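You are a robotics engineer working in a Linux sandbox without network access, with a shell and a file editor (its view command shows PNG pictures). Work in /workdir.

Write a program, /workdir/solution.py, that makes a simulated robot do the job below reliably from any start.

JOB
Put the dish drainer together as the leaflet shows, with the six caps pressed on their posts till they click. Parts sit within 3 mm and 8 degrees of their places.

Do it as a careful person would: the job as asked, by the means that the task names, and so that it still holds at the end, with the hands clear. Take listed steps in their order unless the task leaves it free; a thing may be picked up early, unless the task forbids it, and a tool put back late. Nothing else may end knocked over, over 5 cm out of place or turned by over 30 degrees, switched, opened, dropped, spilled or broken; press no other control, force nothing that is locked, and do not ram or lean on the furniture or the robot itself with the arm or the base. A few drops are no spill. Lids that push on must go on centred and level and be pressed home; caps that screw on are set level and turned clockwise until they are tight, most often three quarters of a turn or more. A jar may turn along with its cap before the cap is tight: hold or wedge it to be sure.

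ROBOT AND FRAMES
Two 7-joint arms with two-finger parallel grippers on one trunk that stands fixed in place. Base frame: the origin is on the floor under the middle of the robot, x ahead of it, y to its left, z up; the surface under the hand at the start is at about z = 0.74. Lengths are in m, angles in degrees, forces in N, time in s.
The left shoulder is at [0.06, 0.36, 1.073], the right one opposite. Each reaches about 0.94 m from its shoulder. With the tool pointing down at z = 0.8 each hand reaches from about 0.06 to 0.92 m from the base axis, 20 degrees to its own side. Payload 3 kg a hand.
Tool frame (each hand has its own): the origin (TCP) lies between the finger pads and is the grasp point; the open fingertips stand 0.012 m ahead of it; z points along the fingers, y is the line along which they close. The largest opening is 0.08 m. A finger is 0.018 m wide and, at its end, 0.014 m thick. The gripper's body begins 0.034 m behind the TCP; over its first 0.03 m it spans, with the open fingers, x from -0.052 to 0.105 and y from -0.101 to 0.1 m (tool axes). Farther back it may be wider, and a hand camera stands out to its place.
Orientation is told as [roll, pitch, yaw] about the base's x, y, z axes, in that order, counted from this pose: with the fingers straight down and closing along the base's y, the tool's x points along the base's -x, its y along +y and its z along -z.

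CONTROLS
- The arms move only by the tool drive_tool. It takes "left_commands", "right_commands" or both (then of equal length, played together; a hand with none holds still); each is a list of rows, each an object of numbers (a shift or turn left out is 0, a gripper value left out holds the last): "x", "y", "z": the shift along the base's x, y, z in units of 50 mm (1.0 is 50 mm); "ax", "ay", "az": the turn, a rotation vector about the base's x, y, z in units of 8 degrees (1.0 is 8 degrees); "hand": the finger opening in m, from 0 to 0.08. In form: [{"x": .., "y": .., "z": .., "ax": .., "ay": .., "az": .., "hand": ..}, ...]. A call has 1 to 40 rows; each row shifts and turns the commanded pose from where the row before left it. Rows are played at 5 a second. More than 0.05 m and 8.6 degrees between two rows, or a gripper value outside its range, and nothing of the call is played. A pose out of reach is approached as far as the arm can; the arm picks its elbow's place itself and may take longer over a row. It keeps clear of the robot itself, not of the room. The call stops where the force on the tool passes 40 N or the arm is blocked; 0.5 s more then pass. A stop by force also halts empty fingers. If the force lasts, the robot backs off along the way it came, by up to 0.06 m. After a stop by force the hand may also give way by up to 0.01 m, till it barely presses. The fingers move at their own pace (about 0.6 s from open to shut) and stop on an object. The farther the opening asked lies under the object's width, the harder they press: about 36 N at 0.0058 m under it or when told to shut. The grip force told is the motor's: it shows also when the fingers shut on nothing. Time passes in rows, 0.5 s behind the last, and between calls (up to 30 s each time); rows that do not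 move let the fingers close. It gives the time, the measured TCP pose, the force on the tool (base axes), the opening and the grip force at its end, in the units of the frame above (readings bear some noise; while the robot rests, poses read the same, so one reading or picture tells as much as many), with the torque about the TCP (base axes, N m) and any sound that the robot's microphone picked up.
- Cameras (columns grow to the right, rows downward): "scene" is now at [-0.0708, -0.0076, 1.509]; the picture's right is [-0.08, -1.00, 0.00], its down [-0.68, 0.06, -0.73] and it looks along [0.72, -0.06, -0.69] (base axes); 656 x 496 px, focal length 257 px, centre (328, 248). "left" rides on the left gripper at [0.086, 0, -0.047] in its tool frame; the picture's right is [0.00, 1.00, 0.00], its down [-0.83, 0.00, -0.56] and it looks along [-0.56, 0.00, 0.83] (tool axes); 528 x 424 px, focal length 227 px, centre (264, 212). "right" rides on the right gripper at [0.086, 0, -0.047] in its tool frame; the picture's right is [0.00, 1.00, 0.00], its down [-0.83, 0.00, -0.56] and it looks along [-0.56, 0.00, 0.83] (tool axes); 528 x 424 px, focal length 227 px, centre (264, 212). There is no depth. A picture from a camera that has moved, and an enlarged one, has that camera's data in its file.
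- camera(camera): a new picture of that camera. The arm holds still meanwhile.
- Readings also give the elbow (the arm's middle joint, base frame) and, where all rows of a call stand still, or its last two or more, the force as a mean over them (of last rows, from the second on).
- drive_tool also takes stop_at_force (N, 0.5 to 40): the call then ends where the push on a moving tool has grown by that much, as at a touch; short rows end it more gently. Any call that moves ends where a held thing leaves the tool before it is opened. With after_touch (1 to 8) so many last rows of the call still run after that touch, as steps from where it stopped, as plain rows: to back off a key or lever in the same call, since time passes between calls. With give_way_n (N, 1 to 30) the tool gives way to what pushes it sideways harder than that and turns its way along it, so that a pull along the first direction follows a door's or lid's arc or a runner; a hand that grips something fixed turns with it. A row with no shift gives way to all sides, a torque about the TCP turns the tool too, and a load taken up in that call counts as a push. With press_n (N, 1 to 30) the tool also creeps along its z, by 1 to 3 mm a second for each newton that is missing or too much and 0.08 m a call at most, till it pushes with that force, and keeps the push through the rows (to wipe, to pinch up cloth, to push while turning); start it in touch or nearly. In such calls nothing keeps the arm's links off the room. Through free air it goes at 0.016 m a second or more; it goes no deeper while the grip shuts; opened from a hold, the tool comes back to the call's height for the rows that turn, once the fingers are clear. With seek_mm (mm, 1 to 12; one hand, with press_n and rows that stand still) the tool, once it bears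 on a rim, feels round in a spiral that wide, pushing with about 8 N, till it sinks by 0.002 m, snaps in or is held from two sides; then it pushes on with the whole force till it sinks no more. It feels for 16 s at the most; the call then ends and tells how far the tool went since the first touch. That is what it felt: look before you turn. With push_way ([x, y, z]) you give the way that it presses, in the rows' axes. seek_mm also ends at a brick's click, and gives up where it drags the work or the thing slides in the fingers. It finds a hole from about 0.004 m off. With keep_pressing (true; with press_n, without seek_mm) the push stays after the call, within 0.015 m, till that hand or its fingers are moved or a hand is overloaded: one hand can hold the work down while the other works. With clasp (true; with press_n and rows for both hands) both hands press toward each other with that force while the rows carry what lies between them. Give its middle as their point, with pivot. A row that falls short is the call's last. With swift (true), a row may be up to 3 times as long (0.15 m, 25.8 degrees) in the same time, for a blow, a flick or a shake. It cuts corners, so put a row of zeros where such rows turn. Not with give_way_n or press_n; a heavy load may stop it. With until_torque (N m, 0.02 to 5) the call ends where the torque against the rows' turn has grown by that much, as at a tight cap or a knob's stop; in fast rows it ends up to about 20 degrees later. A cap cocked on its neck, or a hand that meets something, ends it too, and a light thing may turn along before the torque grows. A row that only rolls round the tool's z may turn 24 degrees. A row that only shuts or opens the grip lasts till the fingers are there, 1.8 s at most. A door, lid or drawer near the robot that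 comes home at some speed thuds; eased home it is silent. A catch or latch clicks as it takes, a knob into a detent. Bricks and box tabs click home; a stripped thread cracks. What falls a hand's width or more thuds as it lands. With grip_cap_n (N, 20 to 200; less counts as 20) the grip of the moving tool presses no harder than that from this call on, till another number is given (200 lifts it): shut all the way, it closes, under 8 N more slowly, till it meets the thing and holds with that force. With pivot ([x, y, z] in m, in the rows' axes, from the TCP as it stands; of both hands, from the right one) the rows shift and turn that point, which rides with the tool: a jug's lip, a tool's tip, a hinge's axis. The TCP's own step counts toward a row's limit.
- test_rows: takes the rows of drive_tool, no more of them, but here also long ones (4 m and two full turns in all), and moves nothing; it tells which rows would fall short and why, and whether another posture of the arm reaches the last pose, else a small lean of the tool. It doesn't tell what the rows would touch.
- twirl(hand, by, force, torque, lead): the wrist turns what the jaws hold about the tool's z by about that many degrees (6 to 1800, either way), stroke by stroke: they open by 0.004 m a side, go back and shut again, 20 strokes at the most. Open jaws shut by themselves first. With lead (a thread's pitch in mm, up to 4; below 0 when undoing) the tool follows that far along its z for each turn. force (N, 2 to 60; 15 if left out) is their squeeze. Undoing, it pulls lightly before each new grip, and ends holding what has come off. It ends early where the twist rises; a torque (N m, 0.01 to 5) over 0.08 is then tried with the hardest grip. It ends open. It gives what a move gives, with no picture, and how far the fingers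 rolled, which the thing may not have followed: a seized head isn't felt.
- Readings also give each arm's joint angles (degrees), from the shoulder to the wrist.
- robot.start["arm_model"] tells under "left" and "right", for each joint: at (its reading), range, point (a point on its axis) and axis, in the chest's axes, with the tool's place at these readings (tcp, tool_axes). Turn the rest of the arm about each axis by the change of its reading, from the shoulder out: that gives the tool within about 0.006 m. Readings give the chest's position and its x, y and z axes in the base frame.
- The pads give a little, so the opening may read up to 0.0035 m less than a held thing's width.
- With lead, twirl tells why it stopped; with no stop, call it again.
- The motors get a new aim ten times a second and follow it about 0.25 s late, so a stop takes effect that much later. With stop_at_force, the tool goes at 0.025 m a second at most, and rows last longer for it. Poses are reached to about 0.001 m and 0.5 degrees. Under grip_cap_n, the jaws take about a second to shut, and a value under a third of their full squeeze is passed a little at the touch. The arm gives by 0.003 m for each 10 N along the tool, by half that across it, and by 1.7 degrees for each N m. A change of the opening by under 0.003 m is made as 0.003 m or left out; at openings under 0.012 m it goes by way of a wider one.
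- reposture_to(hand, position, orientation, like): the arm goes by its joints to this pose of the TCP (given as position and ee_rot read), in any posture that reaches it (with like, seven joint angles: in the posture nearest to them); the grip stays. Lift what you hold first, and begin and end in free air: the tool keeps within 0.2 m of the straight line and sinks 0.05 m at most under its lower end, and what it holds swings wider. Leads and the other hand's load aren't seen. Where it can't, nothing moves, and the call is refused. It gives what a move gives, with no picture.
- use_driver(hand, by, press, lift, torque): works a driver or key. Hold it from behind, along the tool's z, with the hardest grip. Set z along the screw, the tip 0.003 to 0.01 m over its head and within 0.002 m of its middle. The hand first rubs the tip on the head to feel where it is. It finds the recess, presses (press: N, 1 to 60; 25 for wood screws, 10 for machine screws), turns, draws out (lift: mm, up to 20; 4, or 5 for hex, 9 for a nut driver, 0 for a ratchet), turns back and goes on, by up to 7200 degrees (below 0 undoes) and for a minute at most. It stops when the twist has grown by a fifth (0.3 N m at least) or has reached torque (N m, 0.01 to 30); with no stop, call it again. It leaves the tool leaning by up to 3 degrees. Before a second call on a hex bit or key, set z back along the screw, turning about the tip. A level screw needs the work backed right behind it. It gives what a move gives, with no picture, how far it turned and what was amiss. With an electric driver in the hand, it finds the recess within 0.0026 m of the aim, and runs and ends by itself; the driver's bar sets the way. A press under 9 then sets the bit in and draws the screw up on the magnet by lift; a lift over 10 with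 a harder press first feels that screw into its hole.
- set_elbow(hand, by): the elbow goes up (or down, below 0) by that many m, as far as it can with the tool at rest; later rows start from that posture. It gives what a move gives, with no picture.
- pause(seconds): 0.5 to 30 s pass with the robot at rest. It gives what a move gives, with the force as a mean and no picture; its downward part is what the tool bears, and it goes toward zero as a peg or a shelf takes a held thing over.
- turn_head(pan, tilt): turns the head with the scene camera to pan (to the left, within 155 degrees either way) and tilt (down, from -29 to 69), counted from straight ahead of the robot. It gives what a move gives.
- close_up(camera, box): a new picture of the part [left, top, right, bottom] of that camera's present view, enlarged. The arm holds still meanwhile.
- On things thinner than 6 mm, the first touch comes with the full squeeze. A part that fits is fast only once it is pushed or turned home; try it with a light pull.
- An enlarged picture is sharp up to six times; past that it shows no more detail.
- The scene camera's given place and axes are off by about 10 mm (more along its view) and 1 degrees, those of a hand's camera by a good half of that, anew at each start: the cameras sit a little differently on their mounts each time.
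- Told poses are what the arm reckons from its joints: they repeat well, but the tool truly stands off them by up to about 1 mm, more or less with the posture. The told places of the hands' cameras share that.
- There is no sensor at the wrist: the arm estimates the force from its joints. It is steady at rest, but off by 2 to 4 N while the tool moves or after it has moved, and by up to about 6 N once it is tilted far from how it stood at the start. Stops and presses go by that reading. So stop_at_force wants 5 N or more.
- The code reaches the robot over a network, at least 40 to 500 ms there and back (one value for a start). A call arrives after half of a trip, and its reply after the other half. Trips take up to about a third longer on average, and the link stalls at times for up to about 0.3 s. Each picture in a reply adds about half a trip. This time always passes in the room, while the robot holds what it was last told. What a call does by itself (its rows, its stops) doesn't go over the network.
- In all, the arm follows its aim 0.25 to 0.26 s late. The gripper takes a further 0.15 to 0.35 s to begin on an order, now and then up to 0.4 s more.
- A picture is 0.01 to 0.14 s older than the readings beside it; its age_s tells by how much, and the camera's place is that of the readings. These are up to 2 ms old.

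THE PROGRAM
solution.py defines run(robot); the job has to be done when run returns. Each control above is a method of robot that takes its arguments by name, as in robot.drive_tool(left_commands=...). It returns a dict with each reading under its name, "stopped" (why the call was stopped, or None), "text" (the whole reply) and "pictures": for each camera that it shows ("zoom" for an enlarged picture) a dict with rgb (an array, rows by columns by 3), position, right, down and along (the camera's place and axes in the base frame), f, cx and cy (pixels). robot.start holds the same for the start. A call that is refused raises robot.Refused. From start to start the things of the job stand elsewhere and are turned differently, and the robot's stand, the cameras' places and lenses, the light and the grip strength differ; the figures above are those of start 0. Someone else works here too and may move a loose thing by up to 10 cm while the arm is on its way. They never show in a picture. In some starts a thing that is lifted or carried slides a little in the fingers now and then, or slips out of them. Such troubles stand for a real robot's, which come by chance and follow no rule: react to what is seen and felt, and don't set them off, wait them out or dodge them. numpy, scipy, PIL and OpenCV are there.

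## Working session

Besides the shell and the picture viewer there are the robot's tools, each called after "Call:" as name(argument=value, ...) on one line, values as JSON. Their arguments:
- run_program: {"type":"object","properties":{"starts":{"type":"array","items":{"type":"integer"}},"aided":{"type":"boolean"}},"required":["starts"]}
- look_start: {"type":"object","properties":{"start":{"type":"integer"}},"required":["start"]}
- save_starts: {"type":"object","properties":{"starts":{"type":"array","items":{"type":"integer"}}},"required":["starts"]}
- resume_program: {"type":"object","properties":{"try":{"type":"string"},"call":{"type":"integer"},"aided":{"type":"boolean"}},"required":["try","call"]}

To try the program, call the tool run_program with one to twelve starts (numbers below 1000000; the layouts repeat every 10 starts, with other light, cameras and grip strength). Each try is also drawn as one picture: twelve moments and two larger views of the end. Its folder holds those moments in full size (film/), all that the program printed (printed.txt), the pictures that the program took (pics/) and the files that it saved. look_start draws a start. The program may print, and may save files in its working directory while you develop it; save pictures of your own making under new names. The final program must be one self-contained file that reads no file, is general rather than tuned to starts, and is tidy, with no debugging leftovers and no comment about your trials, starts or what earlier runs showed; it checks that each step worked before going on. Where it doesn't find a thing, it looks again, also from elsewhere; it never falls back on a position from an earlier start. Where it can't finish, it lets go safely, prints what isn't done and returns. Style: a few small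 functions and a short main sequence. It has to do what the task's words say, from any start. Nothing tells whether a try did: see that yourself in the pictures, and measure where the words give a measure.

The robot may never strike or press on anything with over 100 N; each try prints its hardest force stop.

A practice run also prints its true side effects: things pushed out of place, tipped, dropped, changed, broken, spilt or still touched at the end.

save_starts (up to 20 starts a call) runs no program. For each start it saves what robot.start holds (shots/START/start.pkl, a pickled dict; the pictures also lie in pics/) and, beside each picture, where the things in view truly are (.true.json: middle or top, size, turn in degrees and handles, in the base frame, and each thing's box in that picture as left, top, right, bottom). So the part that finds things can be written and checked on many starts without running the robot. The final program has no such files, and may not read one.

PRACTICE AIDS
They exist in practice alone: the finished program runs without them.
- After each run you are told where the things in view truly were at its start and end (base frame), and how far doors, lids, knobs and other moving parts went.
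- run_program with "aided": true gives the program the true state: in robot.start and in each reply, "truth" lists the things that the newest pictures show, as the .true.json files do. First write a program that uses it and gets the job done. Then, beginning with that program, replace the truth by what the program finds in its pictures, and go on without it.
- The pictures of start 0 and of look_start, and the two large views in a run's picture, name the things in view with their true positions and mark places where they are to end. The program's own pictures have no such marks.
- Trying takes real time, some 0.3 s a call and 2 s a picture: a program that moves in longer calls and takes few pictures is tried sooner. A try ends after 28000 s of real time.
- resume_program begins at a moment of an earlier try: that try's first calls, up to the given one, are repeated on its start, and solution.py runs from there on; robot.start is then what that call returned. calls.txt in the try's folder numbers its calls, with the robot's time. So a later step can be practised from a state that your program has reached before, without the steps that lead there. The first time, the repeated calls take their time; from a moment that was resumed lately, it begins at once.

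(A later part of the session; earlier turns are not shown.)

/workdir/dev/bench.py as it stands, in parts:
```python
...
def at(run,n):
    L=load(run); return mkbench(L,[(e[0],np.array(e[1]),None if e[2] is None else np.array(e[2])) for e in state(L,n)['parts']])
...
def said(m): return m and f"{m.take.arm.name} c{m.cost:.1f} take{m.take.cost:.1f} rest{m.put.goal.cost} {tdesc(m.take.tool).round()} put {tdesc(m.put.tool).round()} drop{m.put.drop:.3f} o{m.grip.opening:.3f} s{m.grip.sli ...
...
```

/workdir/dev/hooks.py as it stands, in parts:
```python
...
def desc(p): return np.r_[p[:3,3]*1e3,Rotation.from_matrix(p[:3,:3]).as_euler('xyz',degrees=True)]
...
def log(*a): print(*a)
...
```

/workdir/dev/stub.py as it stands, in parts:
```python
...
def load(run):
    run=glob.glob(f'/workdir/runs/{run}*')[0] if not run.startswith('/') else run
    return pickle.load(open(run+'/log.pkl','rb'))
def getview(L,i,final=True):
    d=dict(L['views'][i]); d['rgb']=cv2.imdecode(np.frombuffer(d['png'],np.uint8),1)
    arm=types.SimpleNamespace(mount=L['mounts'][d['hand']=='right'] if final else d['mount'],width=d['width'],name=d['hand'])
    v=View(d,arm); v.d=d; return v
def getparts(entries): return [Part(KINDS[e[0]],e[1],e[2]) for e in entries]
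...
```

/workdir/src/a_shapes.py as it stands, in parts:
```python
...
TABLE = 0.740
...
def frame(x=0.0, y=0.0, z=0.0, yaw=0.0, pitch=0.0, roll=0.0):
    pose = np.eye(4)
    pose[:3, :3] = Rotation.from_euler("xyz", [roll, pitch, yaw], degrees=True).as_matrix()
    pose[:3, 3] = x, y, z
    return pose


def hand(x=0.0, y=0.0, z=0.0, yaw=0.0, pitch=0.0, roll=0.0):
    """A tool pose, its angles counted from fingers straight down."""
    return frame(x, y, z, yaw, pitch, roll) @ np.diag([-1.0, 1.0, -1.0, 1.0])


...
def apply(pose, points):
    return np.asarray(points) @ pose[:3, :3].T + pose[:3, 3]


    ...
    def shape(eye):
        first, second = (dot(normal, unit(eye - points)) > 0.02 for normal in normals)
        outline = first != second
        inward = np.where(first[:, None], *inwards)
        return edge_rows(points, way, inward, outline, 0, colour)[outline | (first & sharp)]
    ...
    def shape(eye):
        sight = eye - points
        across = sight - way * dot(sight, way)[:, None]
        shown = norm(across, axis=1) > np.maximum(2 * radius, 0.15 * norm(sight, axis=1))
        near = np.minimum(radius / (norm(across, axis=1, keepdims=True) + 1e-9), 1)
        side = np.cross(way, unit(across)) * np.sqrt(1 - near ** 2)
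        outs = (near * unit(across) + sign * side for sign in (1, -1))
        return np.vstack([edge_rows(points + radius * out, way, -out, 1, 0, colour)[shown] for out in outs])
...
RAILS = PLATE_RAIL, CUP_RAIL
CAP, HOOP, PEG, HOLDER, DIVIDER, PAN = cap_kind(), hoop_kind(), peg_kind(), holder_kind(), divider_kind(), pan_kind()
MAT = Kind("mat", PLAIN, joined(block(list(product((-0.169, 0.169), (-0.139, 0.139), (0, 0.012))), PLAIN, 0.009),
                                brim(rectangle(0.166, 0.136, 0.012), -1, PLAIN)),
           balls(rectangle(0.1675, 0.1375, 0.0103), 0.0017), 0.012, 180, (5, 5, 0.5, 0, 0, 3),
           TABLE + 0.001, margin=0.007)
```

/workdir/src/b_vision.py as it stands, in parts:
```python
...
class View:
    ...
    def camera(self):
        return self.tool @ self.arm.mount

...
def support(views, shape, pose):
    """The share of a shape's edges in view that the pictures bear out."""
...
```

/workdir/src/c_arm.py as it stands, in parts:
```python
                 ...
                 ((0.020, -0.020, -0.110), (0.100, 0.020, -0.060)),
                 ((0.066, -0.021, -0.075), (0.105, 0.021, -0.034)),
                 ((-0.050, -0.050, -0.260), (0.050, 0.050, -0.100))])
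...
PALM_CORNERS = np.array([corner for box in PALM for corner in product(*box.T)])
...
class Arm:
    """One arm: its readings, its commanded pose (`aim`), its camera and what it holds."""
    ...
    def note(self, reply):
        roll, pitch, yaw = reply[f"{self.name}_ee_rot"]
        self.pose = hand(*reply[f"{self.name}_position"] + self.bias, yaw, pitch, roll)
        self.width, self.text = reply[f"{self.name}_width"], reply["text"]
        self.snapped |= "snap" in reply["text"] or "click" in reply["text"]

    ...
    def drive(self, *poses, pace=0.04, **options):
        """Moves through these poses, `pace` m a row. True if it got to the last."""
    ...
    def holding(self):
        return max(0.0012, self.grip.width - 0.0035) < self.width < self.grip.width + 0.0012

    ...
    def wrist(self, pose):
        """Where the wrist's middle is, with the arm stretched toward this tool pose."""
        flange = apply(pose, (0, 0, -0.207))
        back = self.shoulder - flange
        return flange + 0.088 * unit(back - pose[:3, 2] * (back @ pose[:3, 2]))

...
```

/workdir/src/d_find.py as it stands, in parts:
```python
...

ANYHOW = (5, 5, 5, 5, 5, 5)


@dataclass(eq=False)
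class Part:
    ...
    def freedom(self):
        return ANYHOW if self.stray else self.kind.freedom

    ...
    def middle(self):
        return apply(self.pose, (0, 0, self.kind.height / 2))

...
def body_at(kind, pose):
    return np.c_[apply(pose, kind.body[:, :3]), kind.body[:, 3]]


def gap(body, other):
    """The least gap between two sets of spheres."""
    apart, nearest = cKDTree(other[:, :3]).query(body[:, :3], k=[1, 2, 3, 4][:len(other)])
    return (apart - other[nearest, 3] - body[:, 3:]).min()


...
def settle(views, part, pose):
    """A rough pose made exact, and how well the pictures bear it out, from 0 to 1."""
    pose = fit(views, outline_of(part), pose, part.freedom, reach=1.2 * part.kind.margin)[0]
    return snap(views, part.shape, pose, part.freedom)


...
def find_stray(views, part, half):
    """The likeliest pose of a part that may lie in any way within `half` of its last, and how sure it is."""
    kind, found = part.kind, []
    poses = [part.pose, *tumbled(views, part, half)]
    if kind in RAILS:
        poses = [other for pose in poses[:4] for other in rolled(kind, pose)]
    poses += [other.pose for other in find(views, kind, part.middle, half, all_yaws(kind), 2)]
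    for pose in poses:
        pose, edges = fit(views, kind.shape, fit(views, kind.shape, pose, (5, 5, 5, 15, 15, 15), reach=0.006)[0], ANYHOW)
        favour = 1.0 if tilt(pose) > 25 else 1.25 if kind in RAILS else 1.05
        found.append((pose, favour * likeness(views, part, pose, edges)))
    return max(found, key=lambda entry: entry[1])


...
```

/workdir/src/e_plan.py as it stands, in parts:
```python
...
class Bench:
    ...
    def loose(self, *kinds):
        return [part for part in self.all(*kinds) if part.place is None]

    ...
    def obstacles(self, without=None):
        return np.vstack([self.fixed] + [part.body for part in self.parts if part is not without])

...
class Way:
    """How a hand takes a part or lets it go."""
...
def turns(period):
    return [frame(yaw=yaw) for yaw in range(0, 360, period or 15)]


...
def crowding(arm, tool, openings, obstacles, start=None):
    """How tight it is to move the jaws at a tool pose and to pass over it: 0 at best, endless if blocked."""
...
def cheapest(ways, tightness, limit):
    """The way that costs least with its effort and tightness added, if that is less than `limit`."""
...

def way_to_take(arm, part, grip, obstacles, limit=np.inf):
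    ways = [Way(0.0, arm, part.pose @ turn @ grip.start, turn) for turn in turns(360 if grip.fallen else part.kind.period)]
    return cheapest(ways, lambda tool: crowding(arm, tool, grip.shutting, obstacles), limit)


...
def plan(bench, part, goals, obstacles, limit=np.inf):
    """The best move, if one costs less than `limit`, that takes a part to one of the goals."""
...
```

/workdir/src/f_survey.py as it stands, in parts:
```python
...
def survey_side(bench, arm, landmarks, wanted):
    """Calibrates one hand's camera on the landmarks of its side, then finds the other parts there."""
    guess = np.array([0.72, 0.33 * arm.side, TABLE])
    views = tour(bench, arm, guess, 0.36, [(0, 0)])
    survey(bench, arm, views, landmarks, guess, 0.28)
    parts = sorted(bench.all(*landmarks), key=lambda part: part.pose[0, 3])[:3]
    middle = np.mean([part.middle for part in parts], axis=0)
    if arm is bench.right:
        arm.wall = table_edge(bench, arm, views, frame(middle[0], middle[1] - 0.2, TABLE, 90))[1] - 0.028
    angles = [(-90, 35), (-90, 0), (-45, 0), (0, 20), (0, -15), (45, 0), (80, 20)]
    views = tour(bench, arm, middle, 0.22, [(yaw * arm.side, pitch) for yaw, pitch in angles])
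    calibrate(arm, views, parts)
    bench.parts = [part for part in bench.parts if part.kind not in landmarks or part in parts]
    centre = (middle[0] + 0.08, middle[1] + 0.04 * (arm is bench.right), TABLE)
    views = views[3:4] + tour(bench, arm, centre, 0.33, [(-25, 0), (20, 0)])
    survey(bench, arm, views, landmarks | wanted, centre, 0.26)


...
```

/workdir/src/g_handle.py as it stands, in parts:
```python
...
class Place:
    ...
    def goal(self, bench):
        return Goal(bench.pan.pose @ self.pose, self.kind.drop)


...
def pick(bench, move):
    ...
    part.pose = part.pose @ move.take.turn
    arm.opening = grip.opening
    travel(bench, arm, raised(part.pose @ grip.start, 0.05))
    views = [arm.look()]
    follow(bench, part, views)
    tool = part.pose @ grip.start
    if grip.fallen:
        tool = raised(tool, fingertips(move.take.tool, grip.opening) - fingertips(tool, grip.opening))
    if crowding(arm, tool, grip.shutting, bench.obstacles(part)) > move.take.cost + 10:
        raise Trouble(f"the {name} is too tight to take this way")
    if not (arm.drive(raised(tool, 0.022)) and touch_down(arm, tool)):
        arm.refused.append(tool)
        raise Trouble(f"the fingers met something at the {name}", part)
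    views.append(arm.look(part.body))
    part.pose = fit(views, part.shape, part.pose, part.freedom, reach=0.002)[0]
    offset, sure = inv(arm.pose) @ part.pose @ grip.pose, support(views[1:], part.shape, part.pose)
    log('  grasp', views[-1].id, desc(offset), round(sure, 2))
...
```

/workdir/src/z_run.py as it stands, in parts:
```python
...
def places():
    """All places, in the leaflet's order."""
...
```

View /workdir/pics/t.png

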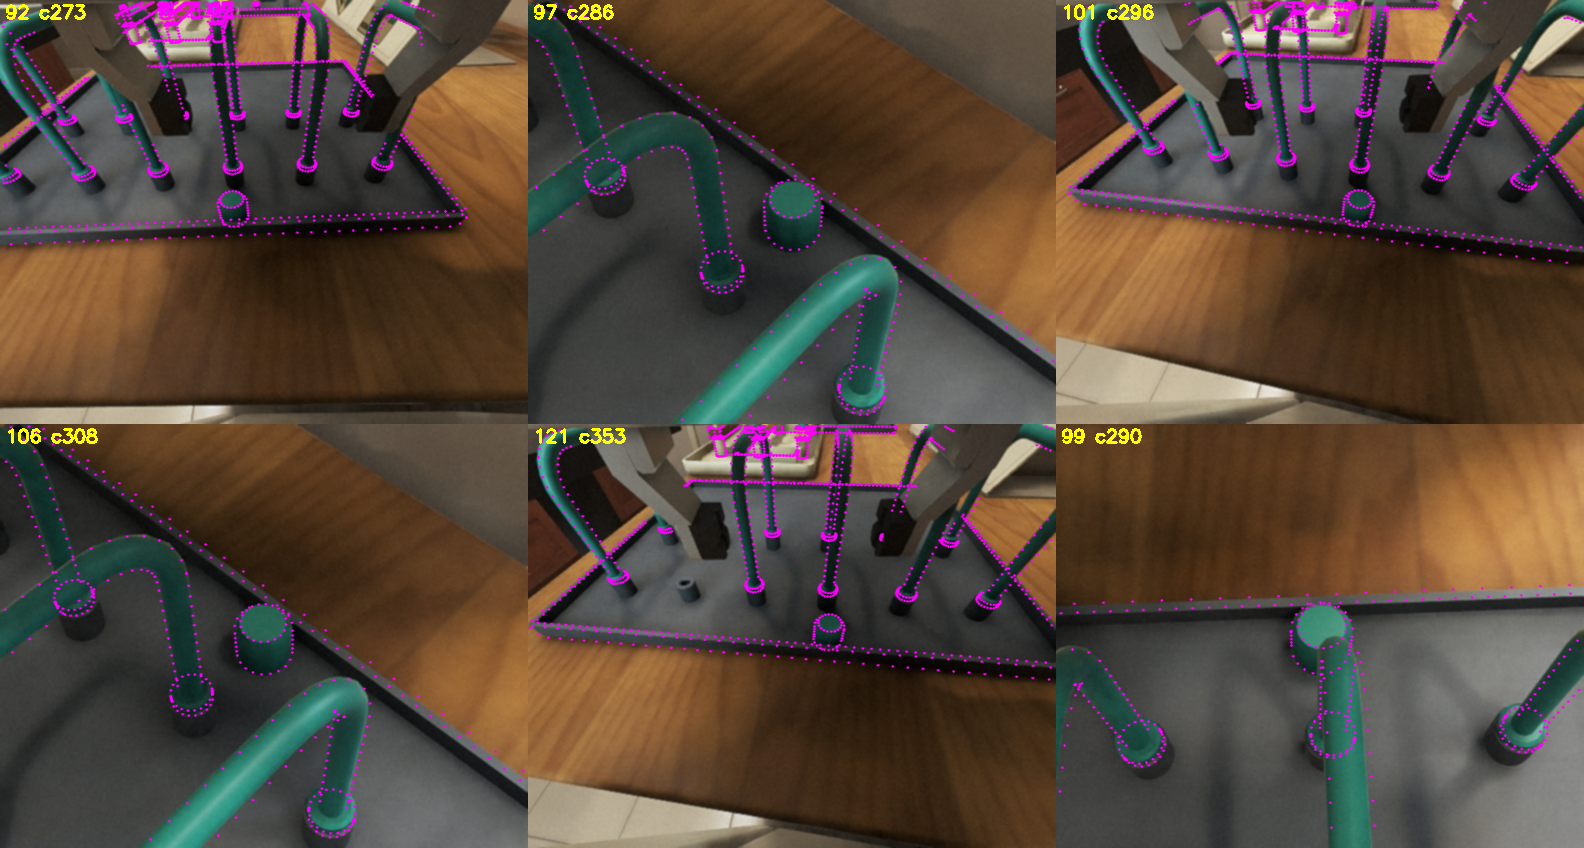

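```bash
cd /workdir && ls runs/023_start31/film runs/023_start31/pics | head -30; python3 - <<'E'
import json,glob
for s in (1,2,7):
    f=sorted(glob.glob(f'/workdir/shots/{s}/pics/*scene.true.json'))[0]
    d=json.load(open(f)); 
    L=d if isinstance(d,list) else d.get('things',d)
    for t in L:
        n=t.get('name') if isinstance(t,dict) else t
        if not any(k in str(n) for k in ('hoop','cap','peg','rail')): print(s,json.dumps(t)[:300])
E
```

```text
runs/023_start31/film:
00_0s.png
01_39s.png
02_80s.png
03_162s.png
04_231s.png
05_320s.png
06_454s.png
07_564s.png
08_776s.png
09_1067s.png
10_1185s.png
11_1352s.png

runs/023_start31/pics:
000_left.json
000_left.png
000_right.json
000_right.png
000_scene.json
000_scene.png
005_right.json
005_right.png
008_right.json
008_right.png
010_right.json
010_right.png
013_right.json
013_right.png
015_right.json
1 {"name": "cutlery holder", "centre": [0.827, 0.308, 0.786], "size": [0.054, 0.088, 0.085], "yaw": -178.0, "tilt": 0, "foot_top_z": [0.744, 0.829], "box": [226, 216, 253, 240]}
1 {"name": "cutlery divider", "centre": [0.875, 0.161, 0.794], "size": [0.046, 0.004, 0.101], "yaw": -90.0, "tilt": 0, "foot_top_z": [0.744, 0.845], "box": [269, 208, 281, 222]}
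2 {"name": "cutlery holder", "centre": [0.857, 0.409, 0.786], "size": [0.054, 0.088, 0.085], "yaw": 99.0, "tilt": 0, "foot_top_z": [0.744, 0.829], "box": [213, 221, 233, 252]}
2 {"name": "cutlery divider", "centre": [0.892, 0.271, 0.794], "size": [0.046, 0.004, 0.101], "yaw": -90.0, "tilt": 0, "foot_top_z": [0.744, 0.845], "box": [251, 218, 264, 233]}
7 {"name": "cutlery holder", "centre": [0.856, 0.458, 0.786], "size": [0.054, 0.088, 0.085], "yaw": -2.0, "tilt": 0, "foot_top_z": [0.744, 0.829], "box": [168, 268, 203, 296]}
7 {"name": "cutlery divider", "centre": [0.867, 0.328, 0.794], "size": [0.046, 0.004, 0.101], "yaw": -92.0, "tilt": 0, "foot_top_z": [0.744, 0.845], "box": [215, 266, 229, 283]}
```

View /workdir/runs/023_start31/film.png

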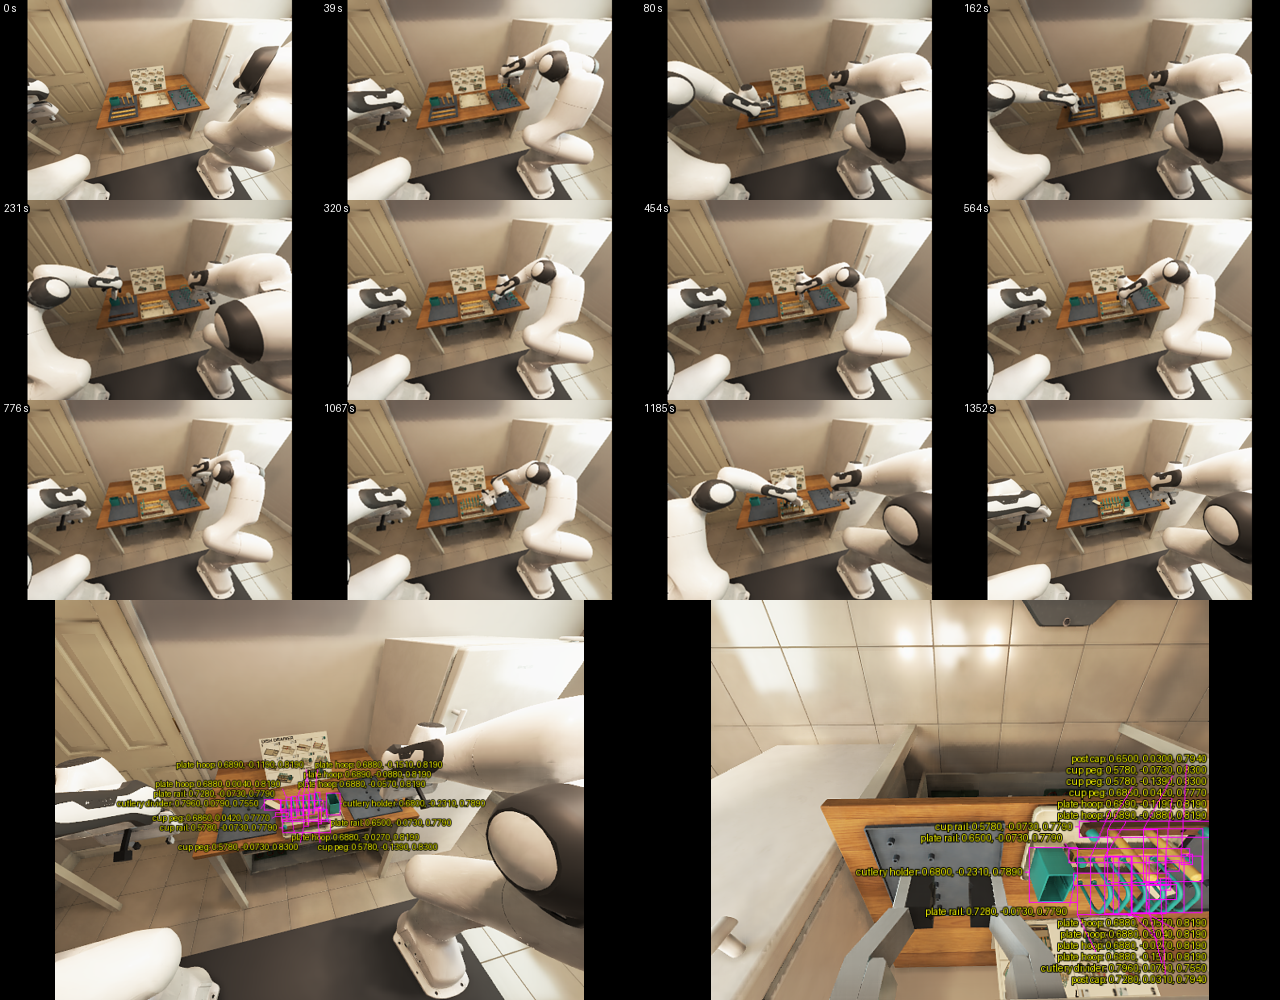

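```bash
cd /workdir && cp solution.py dev/solution_023.py && cat > solution.py <<'E'
def run(robot):
    def show(r):
        print(r.get('stopped'), [(k, r[k]) for k in r if k.startswith('right')])
    r = robot.drive_tool(right_commands=[{}]); show(r)
    robot.turn_head(pan=-35, tilt=35)
    robot.camera(camera='scene')
    for i in range(3):
        r = robot.drive_tool(right_commands=[{'z': -0.1}]*2, stop_at_force=10); show(r)
        if r['stopped']: break
    show(robot.pause(seconds=1))
    robot.camera(camera='scene')
    robot.close_up(camera='scene', box=[250, 130, 500, 330])
    robot.camera(camera='right')
E
```

```text
(no output)
```

Call:
resume_program(try="023_start31", call=296, aided=true)

```text
start 31: the program ran to its end; ended at 629 s after 8 calls; force stops 0; side effects: none; picture: runs/024_start31/film.png
truly, at the start (base frame, m): plate rail middle [0.628, 0.216, 0.751], turned -90.0 degrees; plate rail middle [0.682, 0.216, 0.751], turned -90.0 degrees; cup rail middle [0.736, 0.216, 0.751], turned -90.0 degrees; plate hoop middle [0.629, -0.518, 0.791], turned -88.0 degrees; plate hoop middle [0.681, -0.516, 0.791], turned -88.0 degrees; plate hoop middle [0.733, -0.515, 0.791], turned -88.0 degrees; plate hoop middle [0.785, -0.514, 0.791], turned -88.0 degrees; plate hoop middle [0.837, -0.512, 0.791], turned -88.0 degrees; plate hoop middle [0.889, -0.511, 0.791], turned -88.0 degrees; cup peg middle [0.795, 0.216, 0.802], turned -90.0 degrees; cup peg middle [0.795, 0.166, 0.802], turned -90.0 degrees; cup peg middle [0.795, 0.116, 0.802], turned -90.0 degrees; cutlery holder middle [0.827, 0.308, 0.786], turned -178.0 degrees; cutlery divider middle [0.875, 0.161, 0.794], turned -90.0 degrees; post cap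 middle [0.605, -0.291, 0.748], turned -151.0 degrees; post cap middle [0.678, -0.372, 0.752], turned -114.0 degrees
truly, at the end (base frame, m): plate rail middle [0.65, -0.072, 0.779], turned -90.0 degrees; plate rail middle [0.728, -0.072, 0.779], turned -90.0 degrees; cup rail middle [0.578, -0.072, 0.779], turned -90.0 degrees; plate hoop middle [0.629, -0.518, 0.791], turned -88.0 degrees; plate hoop middle [0.681, -0.516, 0.791], turned -88.0 degrees; plate hoop middle [0.733, -0.515, 0.791], turned -88.0 degrees; plate hoop middle [0.785, -0.514, 0.791], turned -88.0 degrees; plate hoop middle [0.837, -0.512, 0.791], turned -88.0 degrees; plate hoop middle [0.889, -0.511, 0.791], turned -88.0 degrees; cup peg middle [0.795, 0.216, 0.802], turned -90.0 degrees; cup peg middle [0.795, 0.166, 0.802], turned -90.0 degrees; cup peg middle [0.795, 0.116, 0.802], turned -90.0 degrees; cutlery holder middle [0.827, 0.308, 0.786], turned -178.0 degrees; cutlery divider middle [0.875, 0.161, 0.794], turned -90.0 degrees; post cap middle [0.65, 0.031, 0.794], turned -151.0 degrees; post cap middle [0.728, -0.175, 0.794], turned 84.0 degrees
None [('right_position', [0.7685, -0.5861, 0.8171]), ('right_ee_rot', [-0.2, -4.6, 100.7]), ('right_ft_force', [0.8, 5.7, 4.4]), ('right_mean force', [0.98, 5.72, 4.45]), ('right_wrist_torque', [-0.43, -0.2, 0.15]), ('right_width', 0.066), ('right_finger_force', 0.1), ('right_joint angles', [-41.0, 60.7, 33.8, 70.7, -29.4, 59.5, -106.4]), ('right_elbow', [0.3229, -0.5281, 1.1681]), ("right joints allow a turn about the tool's z of", [250.0, -110.0])]
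stopped in row 2 (right hand): the force on the tool changed by as much as was asked; the commanded pose now lies on the row's line, as far along as the tool got [('right_position', [0.7685, -0.5863, 0.8099]), ('right_ee_rot', [-0.1, -4.6, 100.4]), ('right_ft_force', [-1.2, 6.0, 1.5]), ('right_wrist_torque', [-0.47, -0.36, -0.08]), ('right_width', 0.066), ('right_finger_force', 0.1), ('right_joint angles', [-40.7, 61.3, 33.4, 70.5, -29.5, 59.0, -106.1]), ('right_elbow', [0.325, -0.5279, 1.1642]), ("right joints allow a turn about the tool's z of", [250.0, -110.0])]
None [('right_position', [0.7684, -0.5861, 0.8102]), ('right_ee_rot', [-0.1, -4.7, 100.5]), ('right_ft_force', [-1.0, 7.1, 2.6]), ('right_mean force', [-1.2, 7.01, 2.49]), ('right_wrist_torque', [-0.61, -0.25, 0.01]), ('right_width', 0.066), ('right_finger_force', 0.1), ('right_joint angles', [-40.8, 61.4, 33.5, 70.5, -29.4, 59.1, -106.3]), ('right_elbow', [0.325, -0.5279, 1.1642])]
```

```bash
cd /workdir && ls runs/024_start31/pics; python3 - <<'E'
import cv2,glob,numpy as np
f=sorted(glob.glob('/workdir/runs/024_start31/pics/*.png'))
z=[x for x in f if 'zoom' in x][-1]; r=[x for x in f if 'right' in x][-1]; s=[x for x in f if 'scene' in x][-1]
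ims=[cv2.imread(x) for x in (s,z,r)]; h=500
cv2.imwrite('/workdir/pics/t.png',np.hstack([cv2.resize(i,(i.shape[1]*h//i.shape[0],h)) for i in ims]))
E
```

```text
334_right.json
334_right.png
337_scene.json
337_scene.png
340_scene.json
340_scene.png
341_zoom.json
341_zoom.png
342_right.json
342_right.png
```

View /workdir/pics/t.png

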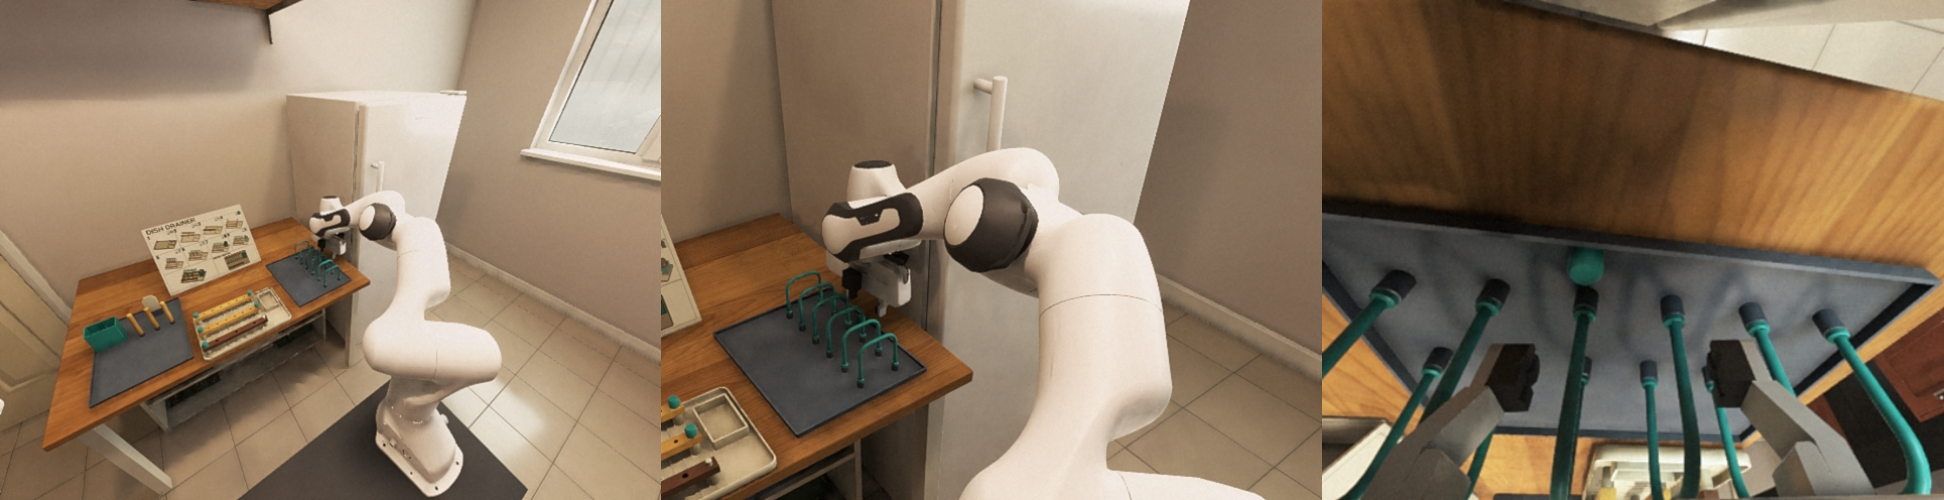

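```bash
cd /workdir && python3 - <<'E'
import json,glob,pickle
for s in range(10):
    for f in sorted(glob.glob(f'/workdir/shots/{s}/pics/*.true.json')):
        d=json.load(open(f)); L=d if isinstance(d,list) else d.get('things',d)
        for t in L:
            if not any(k in t['name'] for k in ('hoop','cap','peg','rail','cutlery','pan')): print(s,json.dumps(t)[:300])
for r in sorted(glob.glob('/workdir/runs/023_*')):
    L=pickle.load(open(r+'/log.pkl','rb')); mats=[e[1][:3,3] for e in L['parts'] if e[0]=='mat']; print(r[-7:],round(L['wall'],4),round(L['front'],4),[m.round(3) for m in mats])
E
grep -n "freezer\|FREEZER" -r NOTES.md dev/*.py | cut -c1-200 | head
```

```text
start30 -0.6618 0.5414 [array([ 0.762, -0.388,  0.743]), array([0.747, 0.278, 0.742])]
start31 -0.7128 0.5434 [array([ 0.756, -0.461,  0.742]), array([0.76 , 0.216, 0.743])]
start32 -0.5982 0.5437 [array([ 0.761, -0.341,  0.742]), array([0.778, 0.328, 0.742])]
start33 -0.5392 0.5393 [array([ 0.764, -0.317,  0.741]), array([0.747, 0.36 , 0.742])]
start34 -0.6622 0.5443 [array([ 0.76 , -0.391,  0.742]), array([0.779, 0.27 , 0.743])]
start35 -0.5022 0.5412 [array([ 0.767, -0.239,  0.742]), array([0.758, 0.419, 0.741])]
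start36 -0.6093 0.5416 [array([ 0.771, -0.348,  0.742]), array([0.759, 0.317, 0.742])]
start37 -0.5526 0.5443 [array([ 0.76 , -0.288,  0.743]), array([0.755, 0.387, 0.743])]
start38 -0.5019 0.5423 [array([ 0.763, -0.264,  0.743]), array([0.747, 0.447, 0.742])]
start39 -0.5995 0.5404 [array([ 0.764, -0.357,  0.741]), array([0.753, 0.33 , 0.742])]
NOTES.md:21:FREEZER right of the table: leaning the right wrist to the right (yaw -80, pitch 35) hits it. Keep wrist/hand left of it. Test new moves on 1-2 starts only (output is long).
```

```bash
cd /workdir && cat src/a_shapes.py src/b_vision.py src/c_arm.py > solution.py && cat >> solution.py <<'E'
def run(robot):
    arm = Arm(robot, 'right', -1); arm.opening = 0.066
    def show(t):
        r = robot.pause(seconds=0.6); arm.note(r)
        print(t, r['right_position'], r['right_ee_rot'], r['right_mean force'], r['right_wrist_torque'], 'palm', apply(arm.pose, PALM_CORNERS)[:, 1].min().round(4), 'wrist', arm.wrist(arm.pose).round(3))
    arm.drive(hand(0.77, -0.57, 0.90, 100, -4))
    for yaw, pitch in ((90, 0), (90, -20), (90, 20), (45, 0), (0, 0), (-45, 0), (-90, 0), (-90, 20)):
        x = 0.78
        p = hand(x, -0.50, 0.90, yaw, pitch)
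        arm.drive(p)
        ok = arm.drive(frame(y=-0.16) @ p, pace=0.005, stop_at_force=6)
        show((yaw, pitch, ok))
        arm.drive(p)
E
```

```text
(no output)
```

Call:
resume_program(try="023_start31", call=296)

```text
start 31: the program ran to its end; ended at 709 s after 33 calls; force stops 0; side effects: none; picture: runs/025_start31/film.png
truly, at the start (base frame, m): plate rail middle [0.628, 0.216, 0.751], turned -90.0 degrees; plate rail middle [0.682, 0.216, 0.751], turned -90.0 degrees; cup rail middle [0.736, 0.216, 0.751], turned -90.0 degrees; plate hoop middle [0.629, -0.518, 0.791], turned -88.0 degrees; plate hoop middle [0.681, -0.516, 0.791], turned -88.0 degrees; plate hoop middle [0.733, -0.515, 0.791], turned -88.0 degrees; plate hoop middle [0.785, -0.514, 0.791], turned -88.0 degrees; plate hoop middle [0.837, -0.512, 0.791], turned -88.0 degrees; plate hoop middle [0.889, -0.511, 0.791], turned -88.0 degrees; cup peg middle [0.795, 0.216, 0.802], turned -90.0 degrees; cup peg middle [0.795, 0.166, 0.802], turned -90.0 degrees; cup peg middle [0.795, 0.116, 0.802], turned -90.0 degrees; cutlery holder middle [0.827, 0.308, 0.786], turned -178.0 degrees; cutlery divider middle [0.875, 0.161, 0.794], turned -90.0 degrees; post cap middle [0.605, -0.291, 0.748], turned -151.0 degrees; post cap middle [0.678, -0.372, 0.752], turned -114.0 degrees
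truly, at the end (base frame, m): plate rail middle [0.65, -0.072, 0.779], turned -90.0 degrees; plate rail middle [0.728, -0.072, 0.779], turned -90.0 degrees; cup rail middle [0.578, -0.072, 0.779], turned -90.0 degrees; plate hoop middle [0.629, -0.518, 0.791], turned -88.0 degrees; plate hoop middle [0.681, -0.516, 0.791], turned -88.0 degrees; plate hoop middle [0.733, -0.515, 0.791], turned -88.0 degrees; plate hoop middle [0.785, -0.514, 0.791], turned -88.0 degrees; plate hoop middle [0.837, -0.512, 0.791], turned -88.0 degrees; plate hoop middle [0.889, -0.511, 0.791], turned -88.0 degrees; cup peg middle [0.795, 0.216, 0.802], turned -90.0 degrees; cup peg middle [0.795, 0.166, 0.802], turned -90.0 degrees; cup peg middle [0.795, 0.116, 0.802], turned -90.0 degrees; cutlery holder middle [0.827, 0.308, 0.786], turned -178.0 degrees; cutlery divider middle [0.875, 0.161, 0.794], turned -90.0 degrees; post cap middle [0.65, 0.031, 0.794], turned -151.0 degrees; post cap middle [0.728, 0.031, 0.794], turned -54.0 degrees
(90, 0, False) [0.7794, -0.5905, 0.8991] [-0.3, -0.8, 90.0] [-0.21, 0.51, 1.91] [-0.13, -0.11, 0.0] palm -0.6965 wrist [ 0.695 -0.566  1.106]
(90, -20, False) [0.7802, -0.573, 0.901] [0.2, -19.9, 89.6] [0.24, 1.77, 1.68] [-0.08, -0.11, -0.03] palm -0.7088 wrist [ 0.698 -0.616  1.106]
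(90, 20, False) [0.7802, -0.622, 0.8999] [-0.2, 20.2, 90.2] [-0.25, 0.92, 1.89] [-0.05, -0.23, -0.17] palm -0.7089 wrist [ 0.694 -0.53   1.086]
(45, 0, False) [0.7807, -0.6153, 0.9009] [0.2, 0.0, 44.8] [-0.97, 2.05, 1.88] [-0.01, -0.23, -0.12] palm -0.7105 wrist [ 0.698 -0.586  1.108]
(0, 0, False) [0.7792, -0.6002, 0.8999] [0.0, -0.1, 0.3] [0.15, 1.07, 1.93] [-0.04, -0.22, -0.04] palm -0.7024 wrist [ 0.695 -0.572  1.107]
(-45, 0, False) [0.7804, -0.6182, 0.9006] [0.2, -0.3, -45.1] [-0.81, 1.96, 1.91] [-0.05, -0.17, -0.07] palm -0.7128 wrist [ 0.696 -0.588  1.107]
(-90, 0, False) [0.7806, -0.6481, 0.8998] [0.2, 0.2, -90.0] [0.17, 0.49, 2.0] [-0.03, -0.06, 0.0] palm -0.7004 wrist [ 0.698 -0.616  1.107]
(-90, 20, False) [0.7803, -0.5722, 0.9002] [-0.2, 20.2, -89.4] [-0.51, 2.07, 2.46] [-0.48, -0.21, 0.01] palm -0.7095 wrist [ 0.699 -0.616  1.105]
```

```bash
cd /workdir && python3 - <<'E'
def sub(p,a,b,n=1):
    s=open('src/'+p).read(); assert s.count(a)>=1,(p,a); open('src/'+p,'w').write(s.replace(a,b) if n==0 else s.replace(a,b,n))
sub('c_arm.py',"((0.066, -0.021, -0.075), (0.105, 0.021, -0.034))","((0.066, -0.021, -0.070), (0.110, 0.021, -0.034))")
sub('c_arm.py',"< self.grip.width + 0.0012","< self.grip.width + 0.0005")
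sub('f_survey.py',"frame(middle[0], middle[1] - 0.2, TABLE, 90))[1] - 0.028","frame(middle[0] + 0.1, middle[1] - 0.2, TABLE, 90))[1] - 0.016")
sub('d_find.py',"return ANYHOW if self.stray else self.kind.freedom","return (5, 5, 2, 1, 1, 5) if self.stray else self.kind.freedom")
sub('d_find.py',"ANYHOW = (5, 5, 5, 5, 5, 5)\n\n\n","")
sub('d_find.py',"reach=0.006)[0], ANYHOW)","reach=0.006)[0], (5,) * 6)")
sub('d_find.py',"1.25 if kind in RAILS else 1.05","1.25 if kind in (*RAILS, HOLDER) else 1.05")
sub('e_plan.py','''def way_to_take(arm, part, grip, obstacles, limit=np.inf):
    ways = [Way(0.0, arm, part.pose @ turn @ grip.start, turn) for turn in turns(360 if grip.fallen else part.kind.period)]
    return cheapest(ways, lambda tool: crowding(arm, tool, grip.shutting, obstacles), limit)
''','''def crowding_to_take(arm, kind, grip, tool, obstacles):
    """Like `crowding`; a part that the jaws push along as they shut needs a free way, too."""
    cost = crowding(arm, tool, grip.shutting, obstacles)
    pushed = (body_at(kind, tool @ frame(y=-left) @ inv(grip.pose)) for left in (0, grip.slide / 2))
    return np.inf if cost < np.inf and grip.slide and gap(np.vstack(list(pushed)), obstacles) < -0.001 else cost


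def way_to_take(arm, part, grip, obstacles, limit=np.inf):
    ways = [Way(0.0, arm, part.pose @ turn @ grip.start, turn) for turn in turns(360 if grip.fallen else part.kind.period)]
    return cheapest(ways, lambda tool: crowding_to_take(arm, part.kind, grip, tool, obstacles), limit)
''')
sub('g_handle.py',"if crowding(arm, tool, grip.shutting, bench.obstacles(part)) > move.take.cost + 10:","if crowding_to_take(arm, part.kind, grip, tool, bench.obstacles(part)) > move.take.cost + 10:")
E
cat > dev/t24.py <<'E'
exec(open('/workdir/dev/bench.py').read())
for run,n in (('023_start31',8),('023_start37',6)):
    L=load(run); b=at(run,n)
    for dw in ((.028,.016,.014,.012) if n==8 else (.014,)):
        b.right.wall=L['wall']+.028-dw; pl=places()[n]; t=time.time()
        for c in b.loose(CAP):
            print(run,round(b.right.wall,4),desc(c.pose)[:2],said(plan(b,c,[pl.goal(b)],b.obstacles(c))),round(time.time()-t,1))
for run,ids in (('023_start37',range(92,96)),('023_start32',range(136,140)),('023_start32',range(26,30)),('023_start31',range(93,97)),('023_start31',range(162,166))):
    L=load(run); vs=[getview(L,i) for i in ids]
    for mat in [p for p in getparts(vs[0].d['parts']) if p.kind is MAT]:
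        p,s=settle(vs,mat,mat.pose); print(run,ids,desc(inv(mat.pose)@p),round(s,2),round(support(vs,mat.shape,mat.pose),2))
E
python3 dev/t24.py; grep -n -B3 -A3 "TROUBLE" runs/023_start39/log.txt | grep -E "TROUBLE|relocate|way|EMUL" | cut -c1-170 | head -40
```

```text
023_start31 -0.7128 [ 787.47 -585.34] right c23.3 take10.2 rest0.0 [ 811. -585.  769.   -0.   -6.   90.] put [ 579. -177.  810.   -0.   -6.   30.] drop0.000 o0.074 s-0.024 7.8
023_start31 -0.7008 [ 787.47 -585.34] right c23.7 take11.2 rest0.0 [ 811. -581.  763.   -0.   -6.   90.] put [ 579. -173.  804.   -0.   -6.   90.] drop0.000 o0.074 s-0.024 6.7
023_start31 -0.6988 [ 787.47 -585.34] right c23.7 take11.2 rest0.0 [ 811. -581.  763.   -0.   -6.   90.] put [ 579. -173.  804.   -0.   -6.   90.] drop0.000 o0.074 s-0.024 6.3
023_start31 -0.6968 [ 787.47 -585.34] right c28.1 take21.0 rest0.0 [ 811. -585.  763.    0.    6.  -90.] put [ 579. -177.  804.   -0.    6.   90.] drop0.000 o0.074 s0.024 6.4
023_start37 -0.5386 [ 613.48 -178.05] right c24.0 take9.8 rest0.0 [ 613. -178.  768.   -0.  -18.  135.] put [726. -25. 811.   0. -18.  31.] drop0.000 o0.026 s0.000 21.2
023_start37 -0.5386 [ 684.57 -160.83] right c14.5 take9.1 rest0.0 [ 685. -161.  763.    0.   30.   90.] put [726. -25. 805.  -0.  30. -74.] drop0.000 o0.032 s0.000 35.6
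023_start37 -0.5386 [ 794.34 -417.77] None 42.3
023_start37 range(92, 96) [-11.39  -5.52  -2.14  -0.    -0.    -0.38] 0.76 0.11
023_start37 range(92, 96) [-1.42 -4.44 -0.35 -0.    0.   -0.52] 0.36 0.25
023_start32 range(136, 140) [-1.79 -0.94  0.04  0.    0.    0.21] 0.73 0.42
023_start32 range(136, 140) [ 0.39 -7.63 -1.23  0.    0.   -0.32] 0.43 0.21
023_start32 range(26, 30) [ 0.32  3.38 -0.23  0.    0.    0.2 ] 0.54 0.45
023_start32 range(26, 30) [ 0.23  0.46 -0.51  0.   -0.   -0.01] 0.65 0.72
023_start31 range(93, 97) [ 0.52  0.38 -0.68  0.    0.   -0.07] 0.66 0.57
023_start31 range(93, 97) [0. 0. 0. 0. 0. 0.] 0.0 0.0
023_start31 range(162, 166) [-1.12 -0.13 -0.91 -0.   -0.   -0.02] 0.76 0.72
023_start31 range(162, 166) [ 0.35 -2.89 -0.51  0.    0.    0.7 ] 0.44 0.33
22-  way 0.5 0.0 0.0 [644.18  50.77 787.58  -0.    -0.13 -89.43]
23-EMULATED DROP plate rail [625.52 261.49 812.15   0.33   0.1   -2.  ]
24:TROUBLE the left arm did not get where it was sent call 88
25-  relocate plate rail [33, 34, 35, 36] [625.52 261.49 753.     0.33   0.1   -2.  ] [621.46 326.01 744.93   0.03   3.31 177.05] 1.08
46-  way 0.5 0.0 0.0 [572.38  49.97 787.72  -0.     0.23 -89.33]
48:TROUBLE the left arm did not get where it was sent call 142
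49-  relocate cup rail [51, 52, 53, 54] [627.86 224.91 753.     0.07  -0.2   -1.6 ] [654.77 320.2  744.17  -0.06   0.12 172.62] 1.03
101-  way 1.9 0.0 0.0 [571.5  126.78 800.61   0.     0.2   90.98]
102-EMULATED DROP cap [671.31 -88.8  812.31  -0.1   -0.2    8.1 ]
103:TROUBLE the right arm did not get where it was sent call 238
104-  relocate cap [79, 80, 81, 82] [671.31 -88.8  755.    -0.1   -0.2    8.1 ] [ 690.46 -129.    747.16    1.26   -1.14    3.13] 0.96
180-  way 4.6 0.0 0.001 [680.95  72.3  863.24   0.    -0.13   0.05]
182:TROUBLE the right arm did not get where it was sent call 367
183-  relocate hoop [119, 120, 121, 122] [716.72 -85.42 717.     0.     0.63  30.7 ] [ 746.09 -117.85  744.57   57.77   -3.06 -149.22] 0.81
189-  way 4.6 0.0 0.001 [679.87  72.3  864.49   0.    -0.6    0.05]
191-EMULATED DROP hoop [ 684.5  -183.    823.37    0.2     0.7    49.2 ]
192:TROUBLE the right arm did not get where it was sent call 397
193-  relocate hoop [129, 130, 131, 132] [ 684.5 -183.   710.     0.2    0.7   49.2] [ 625.98 -277.9   752.56   89.82   -3.43  127.82] 0.72
286-  way 0.1 0.0 0.0 [570.2   91.78 872.31   0.     0.31 -30.32]
287-EMULATED DROP peg [659.98 189.57 809.72  -0.1   -0.31 -24.  ]
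288:TROUBLE the left arm did not get where it was sent call 551
289-  relocate peg [179, 180, 181, 182] [659.98 189.57 699.5   -0.1   -0.31 -24.  ] [ 634.17  137.38  769.01 -104.68  -58.      3.05] 0.56
338:TROUBLE the holder is not where it was call 644
339-  relocate holder [212, 213, 214, 215] [856.54 402.53 744.45   0.    -0.   -93.03] [805.44 402.39 744.92  -0.23   0.1   87.88] 0.81
394:TROUBLE the holder does not go in call 711
395-  way 1.6 0.0 0.012 [ 627.52 -132.38  837.52   -0.35    0.29  -91.38]
446:TROUBLE the holder does not go in call 754
447-  way 12.8 12 0.0 [641.51 288.89 824.97  -0.26   0.63 -90.91]
448-  relocate holder [254, 255, 256, 257] [ 684.38  289.12  745.97   -0.07   -0.04 -179.79] [684.15 289.5  744.48  -0.24  -0.39  -0.59] 0.83
```

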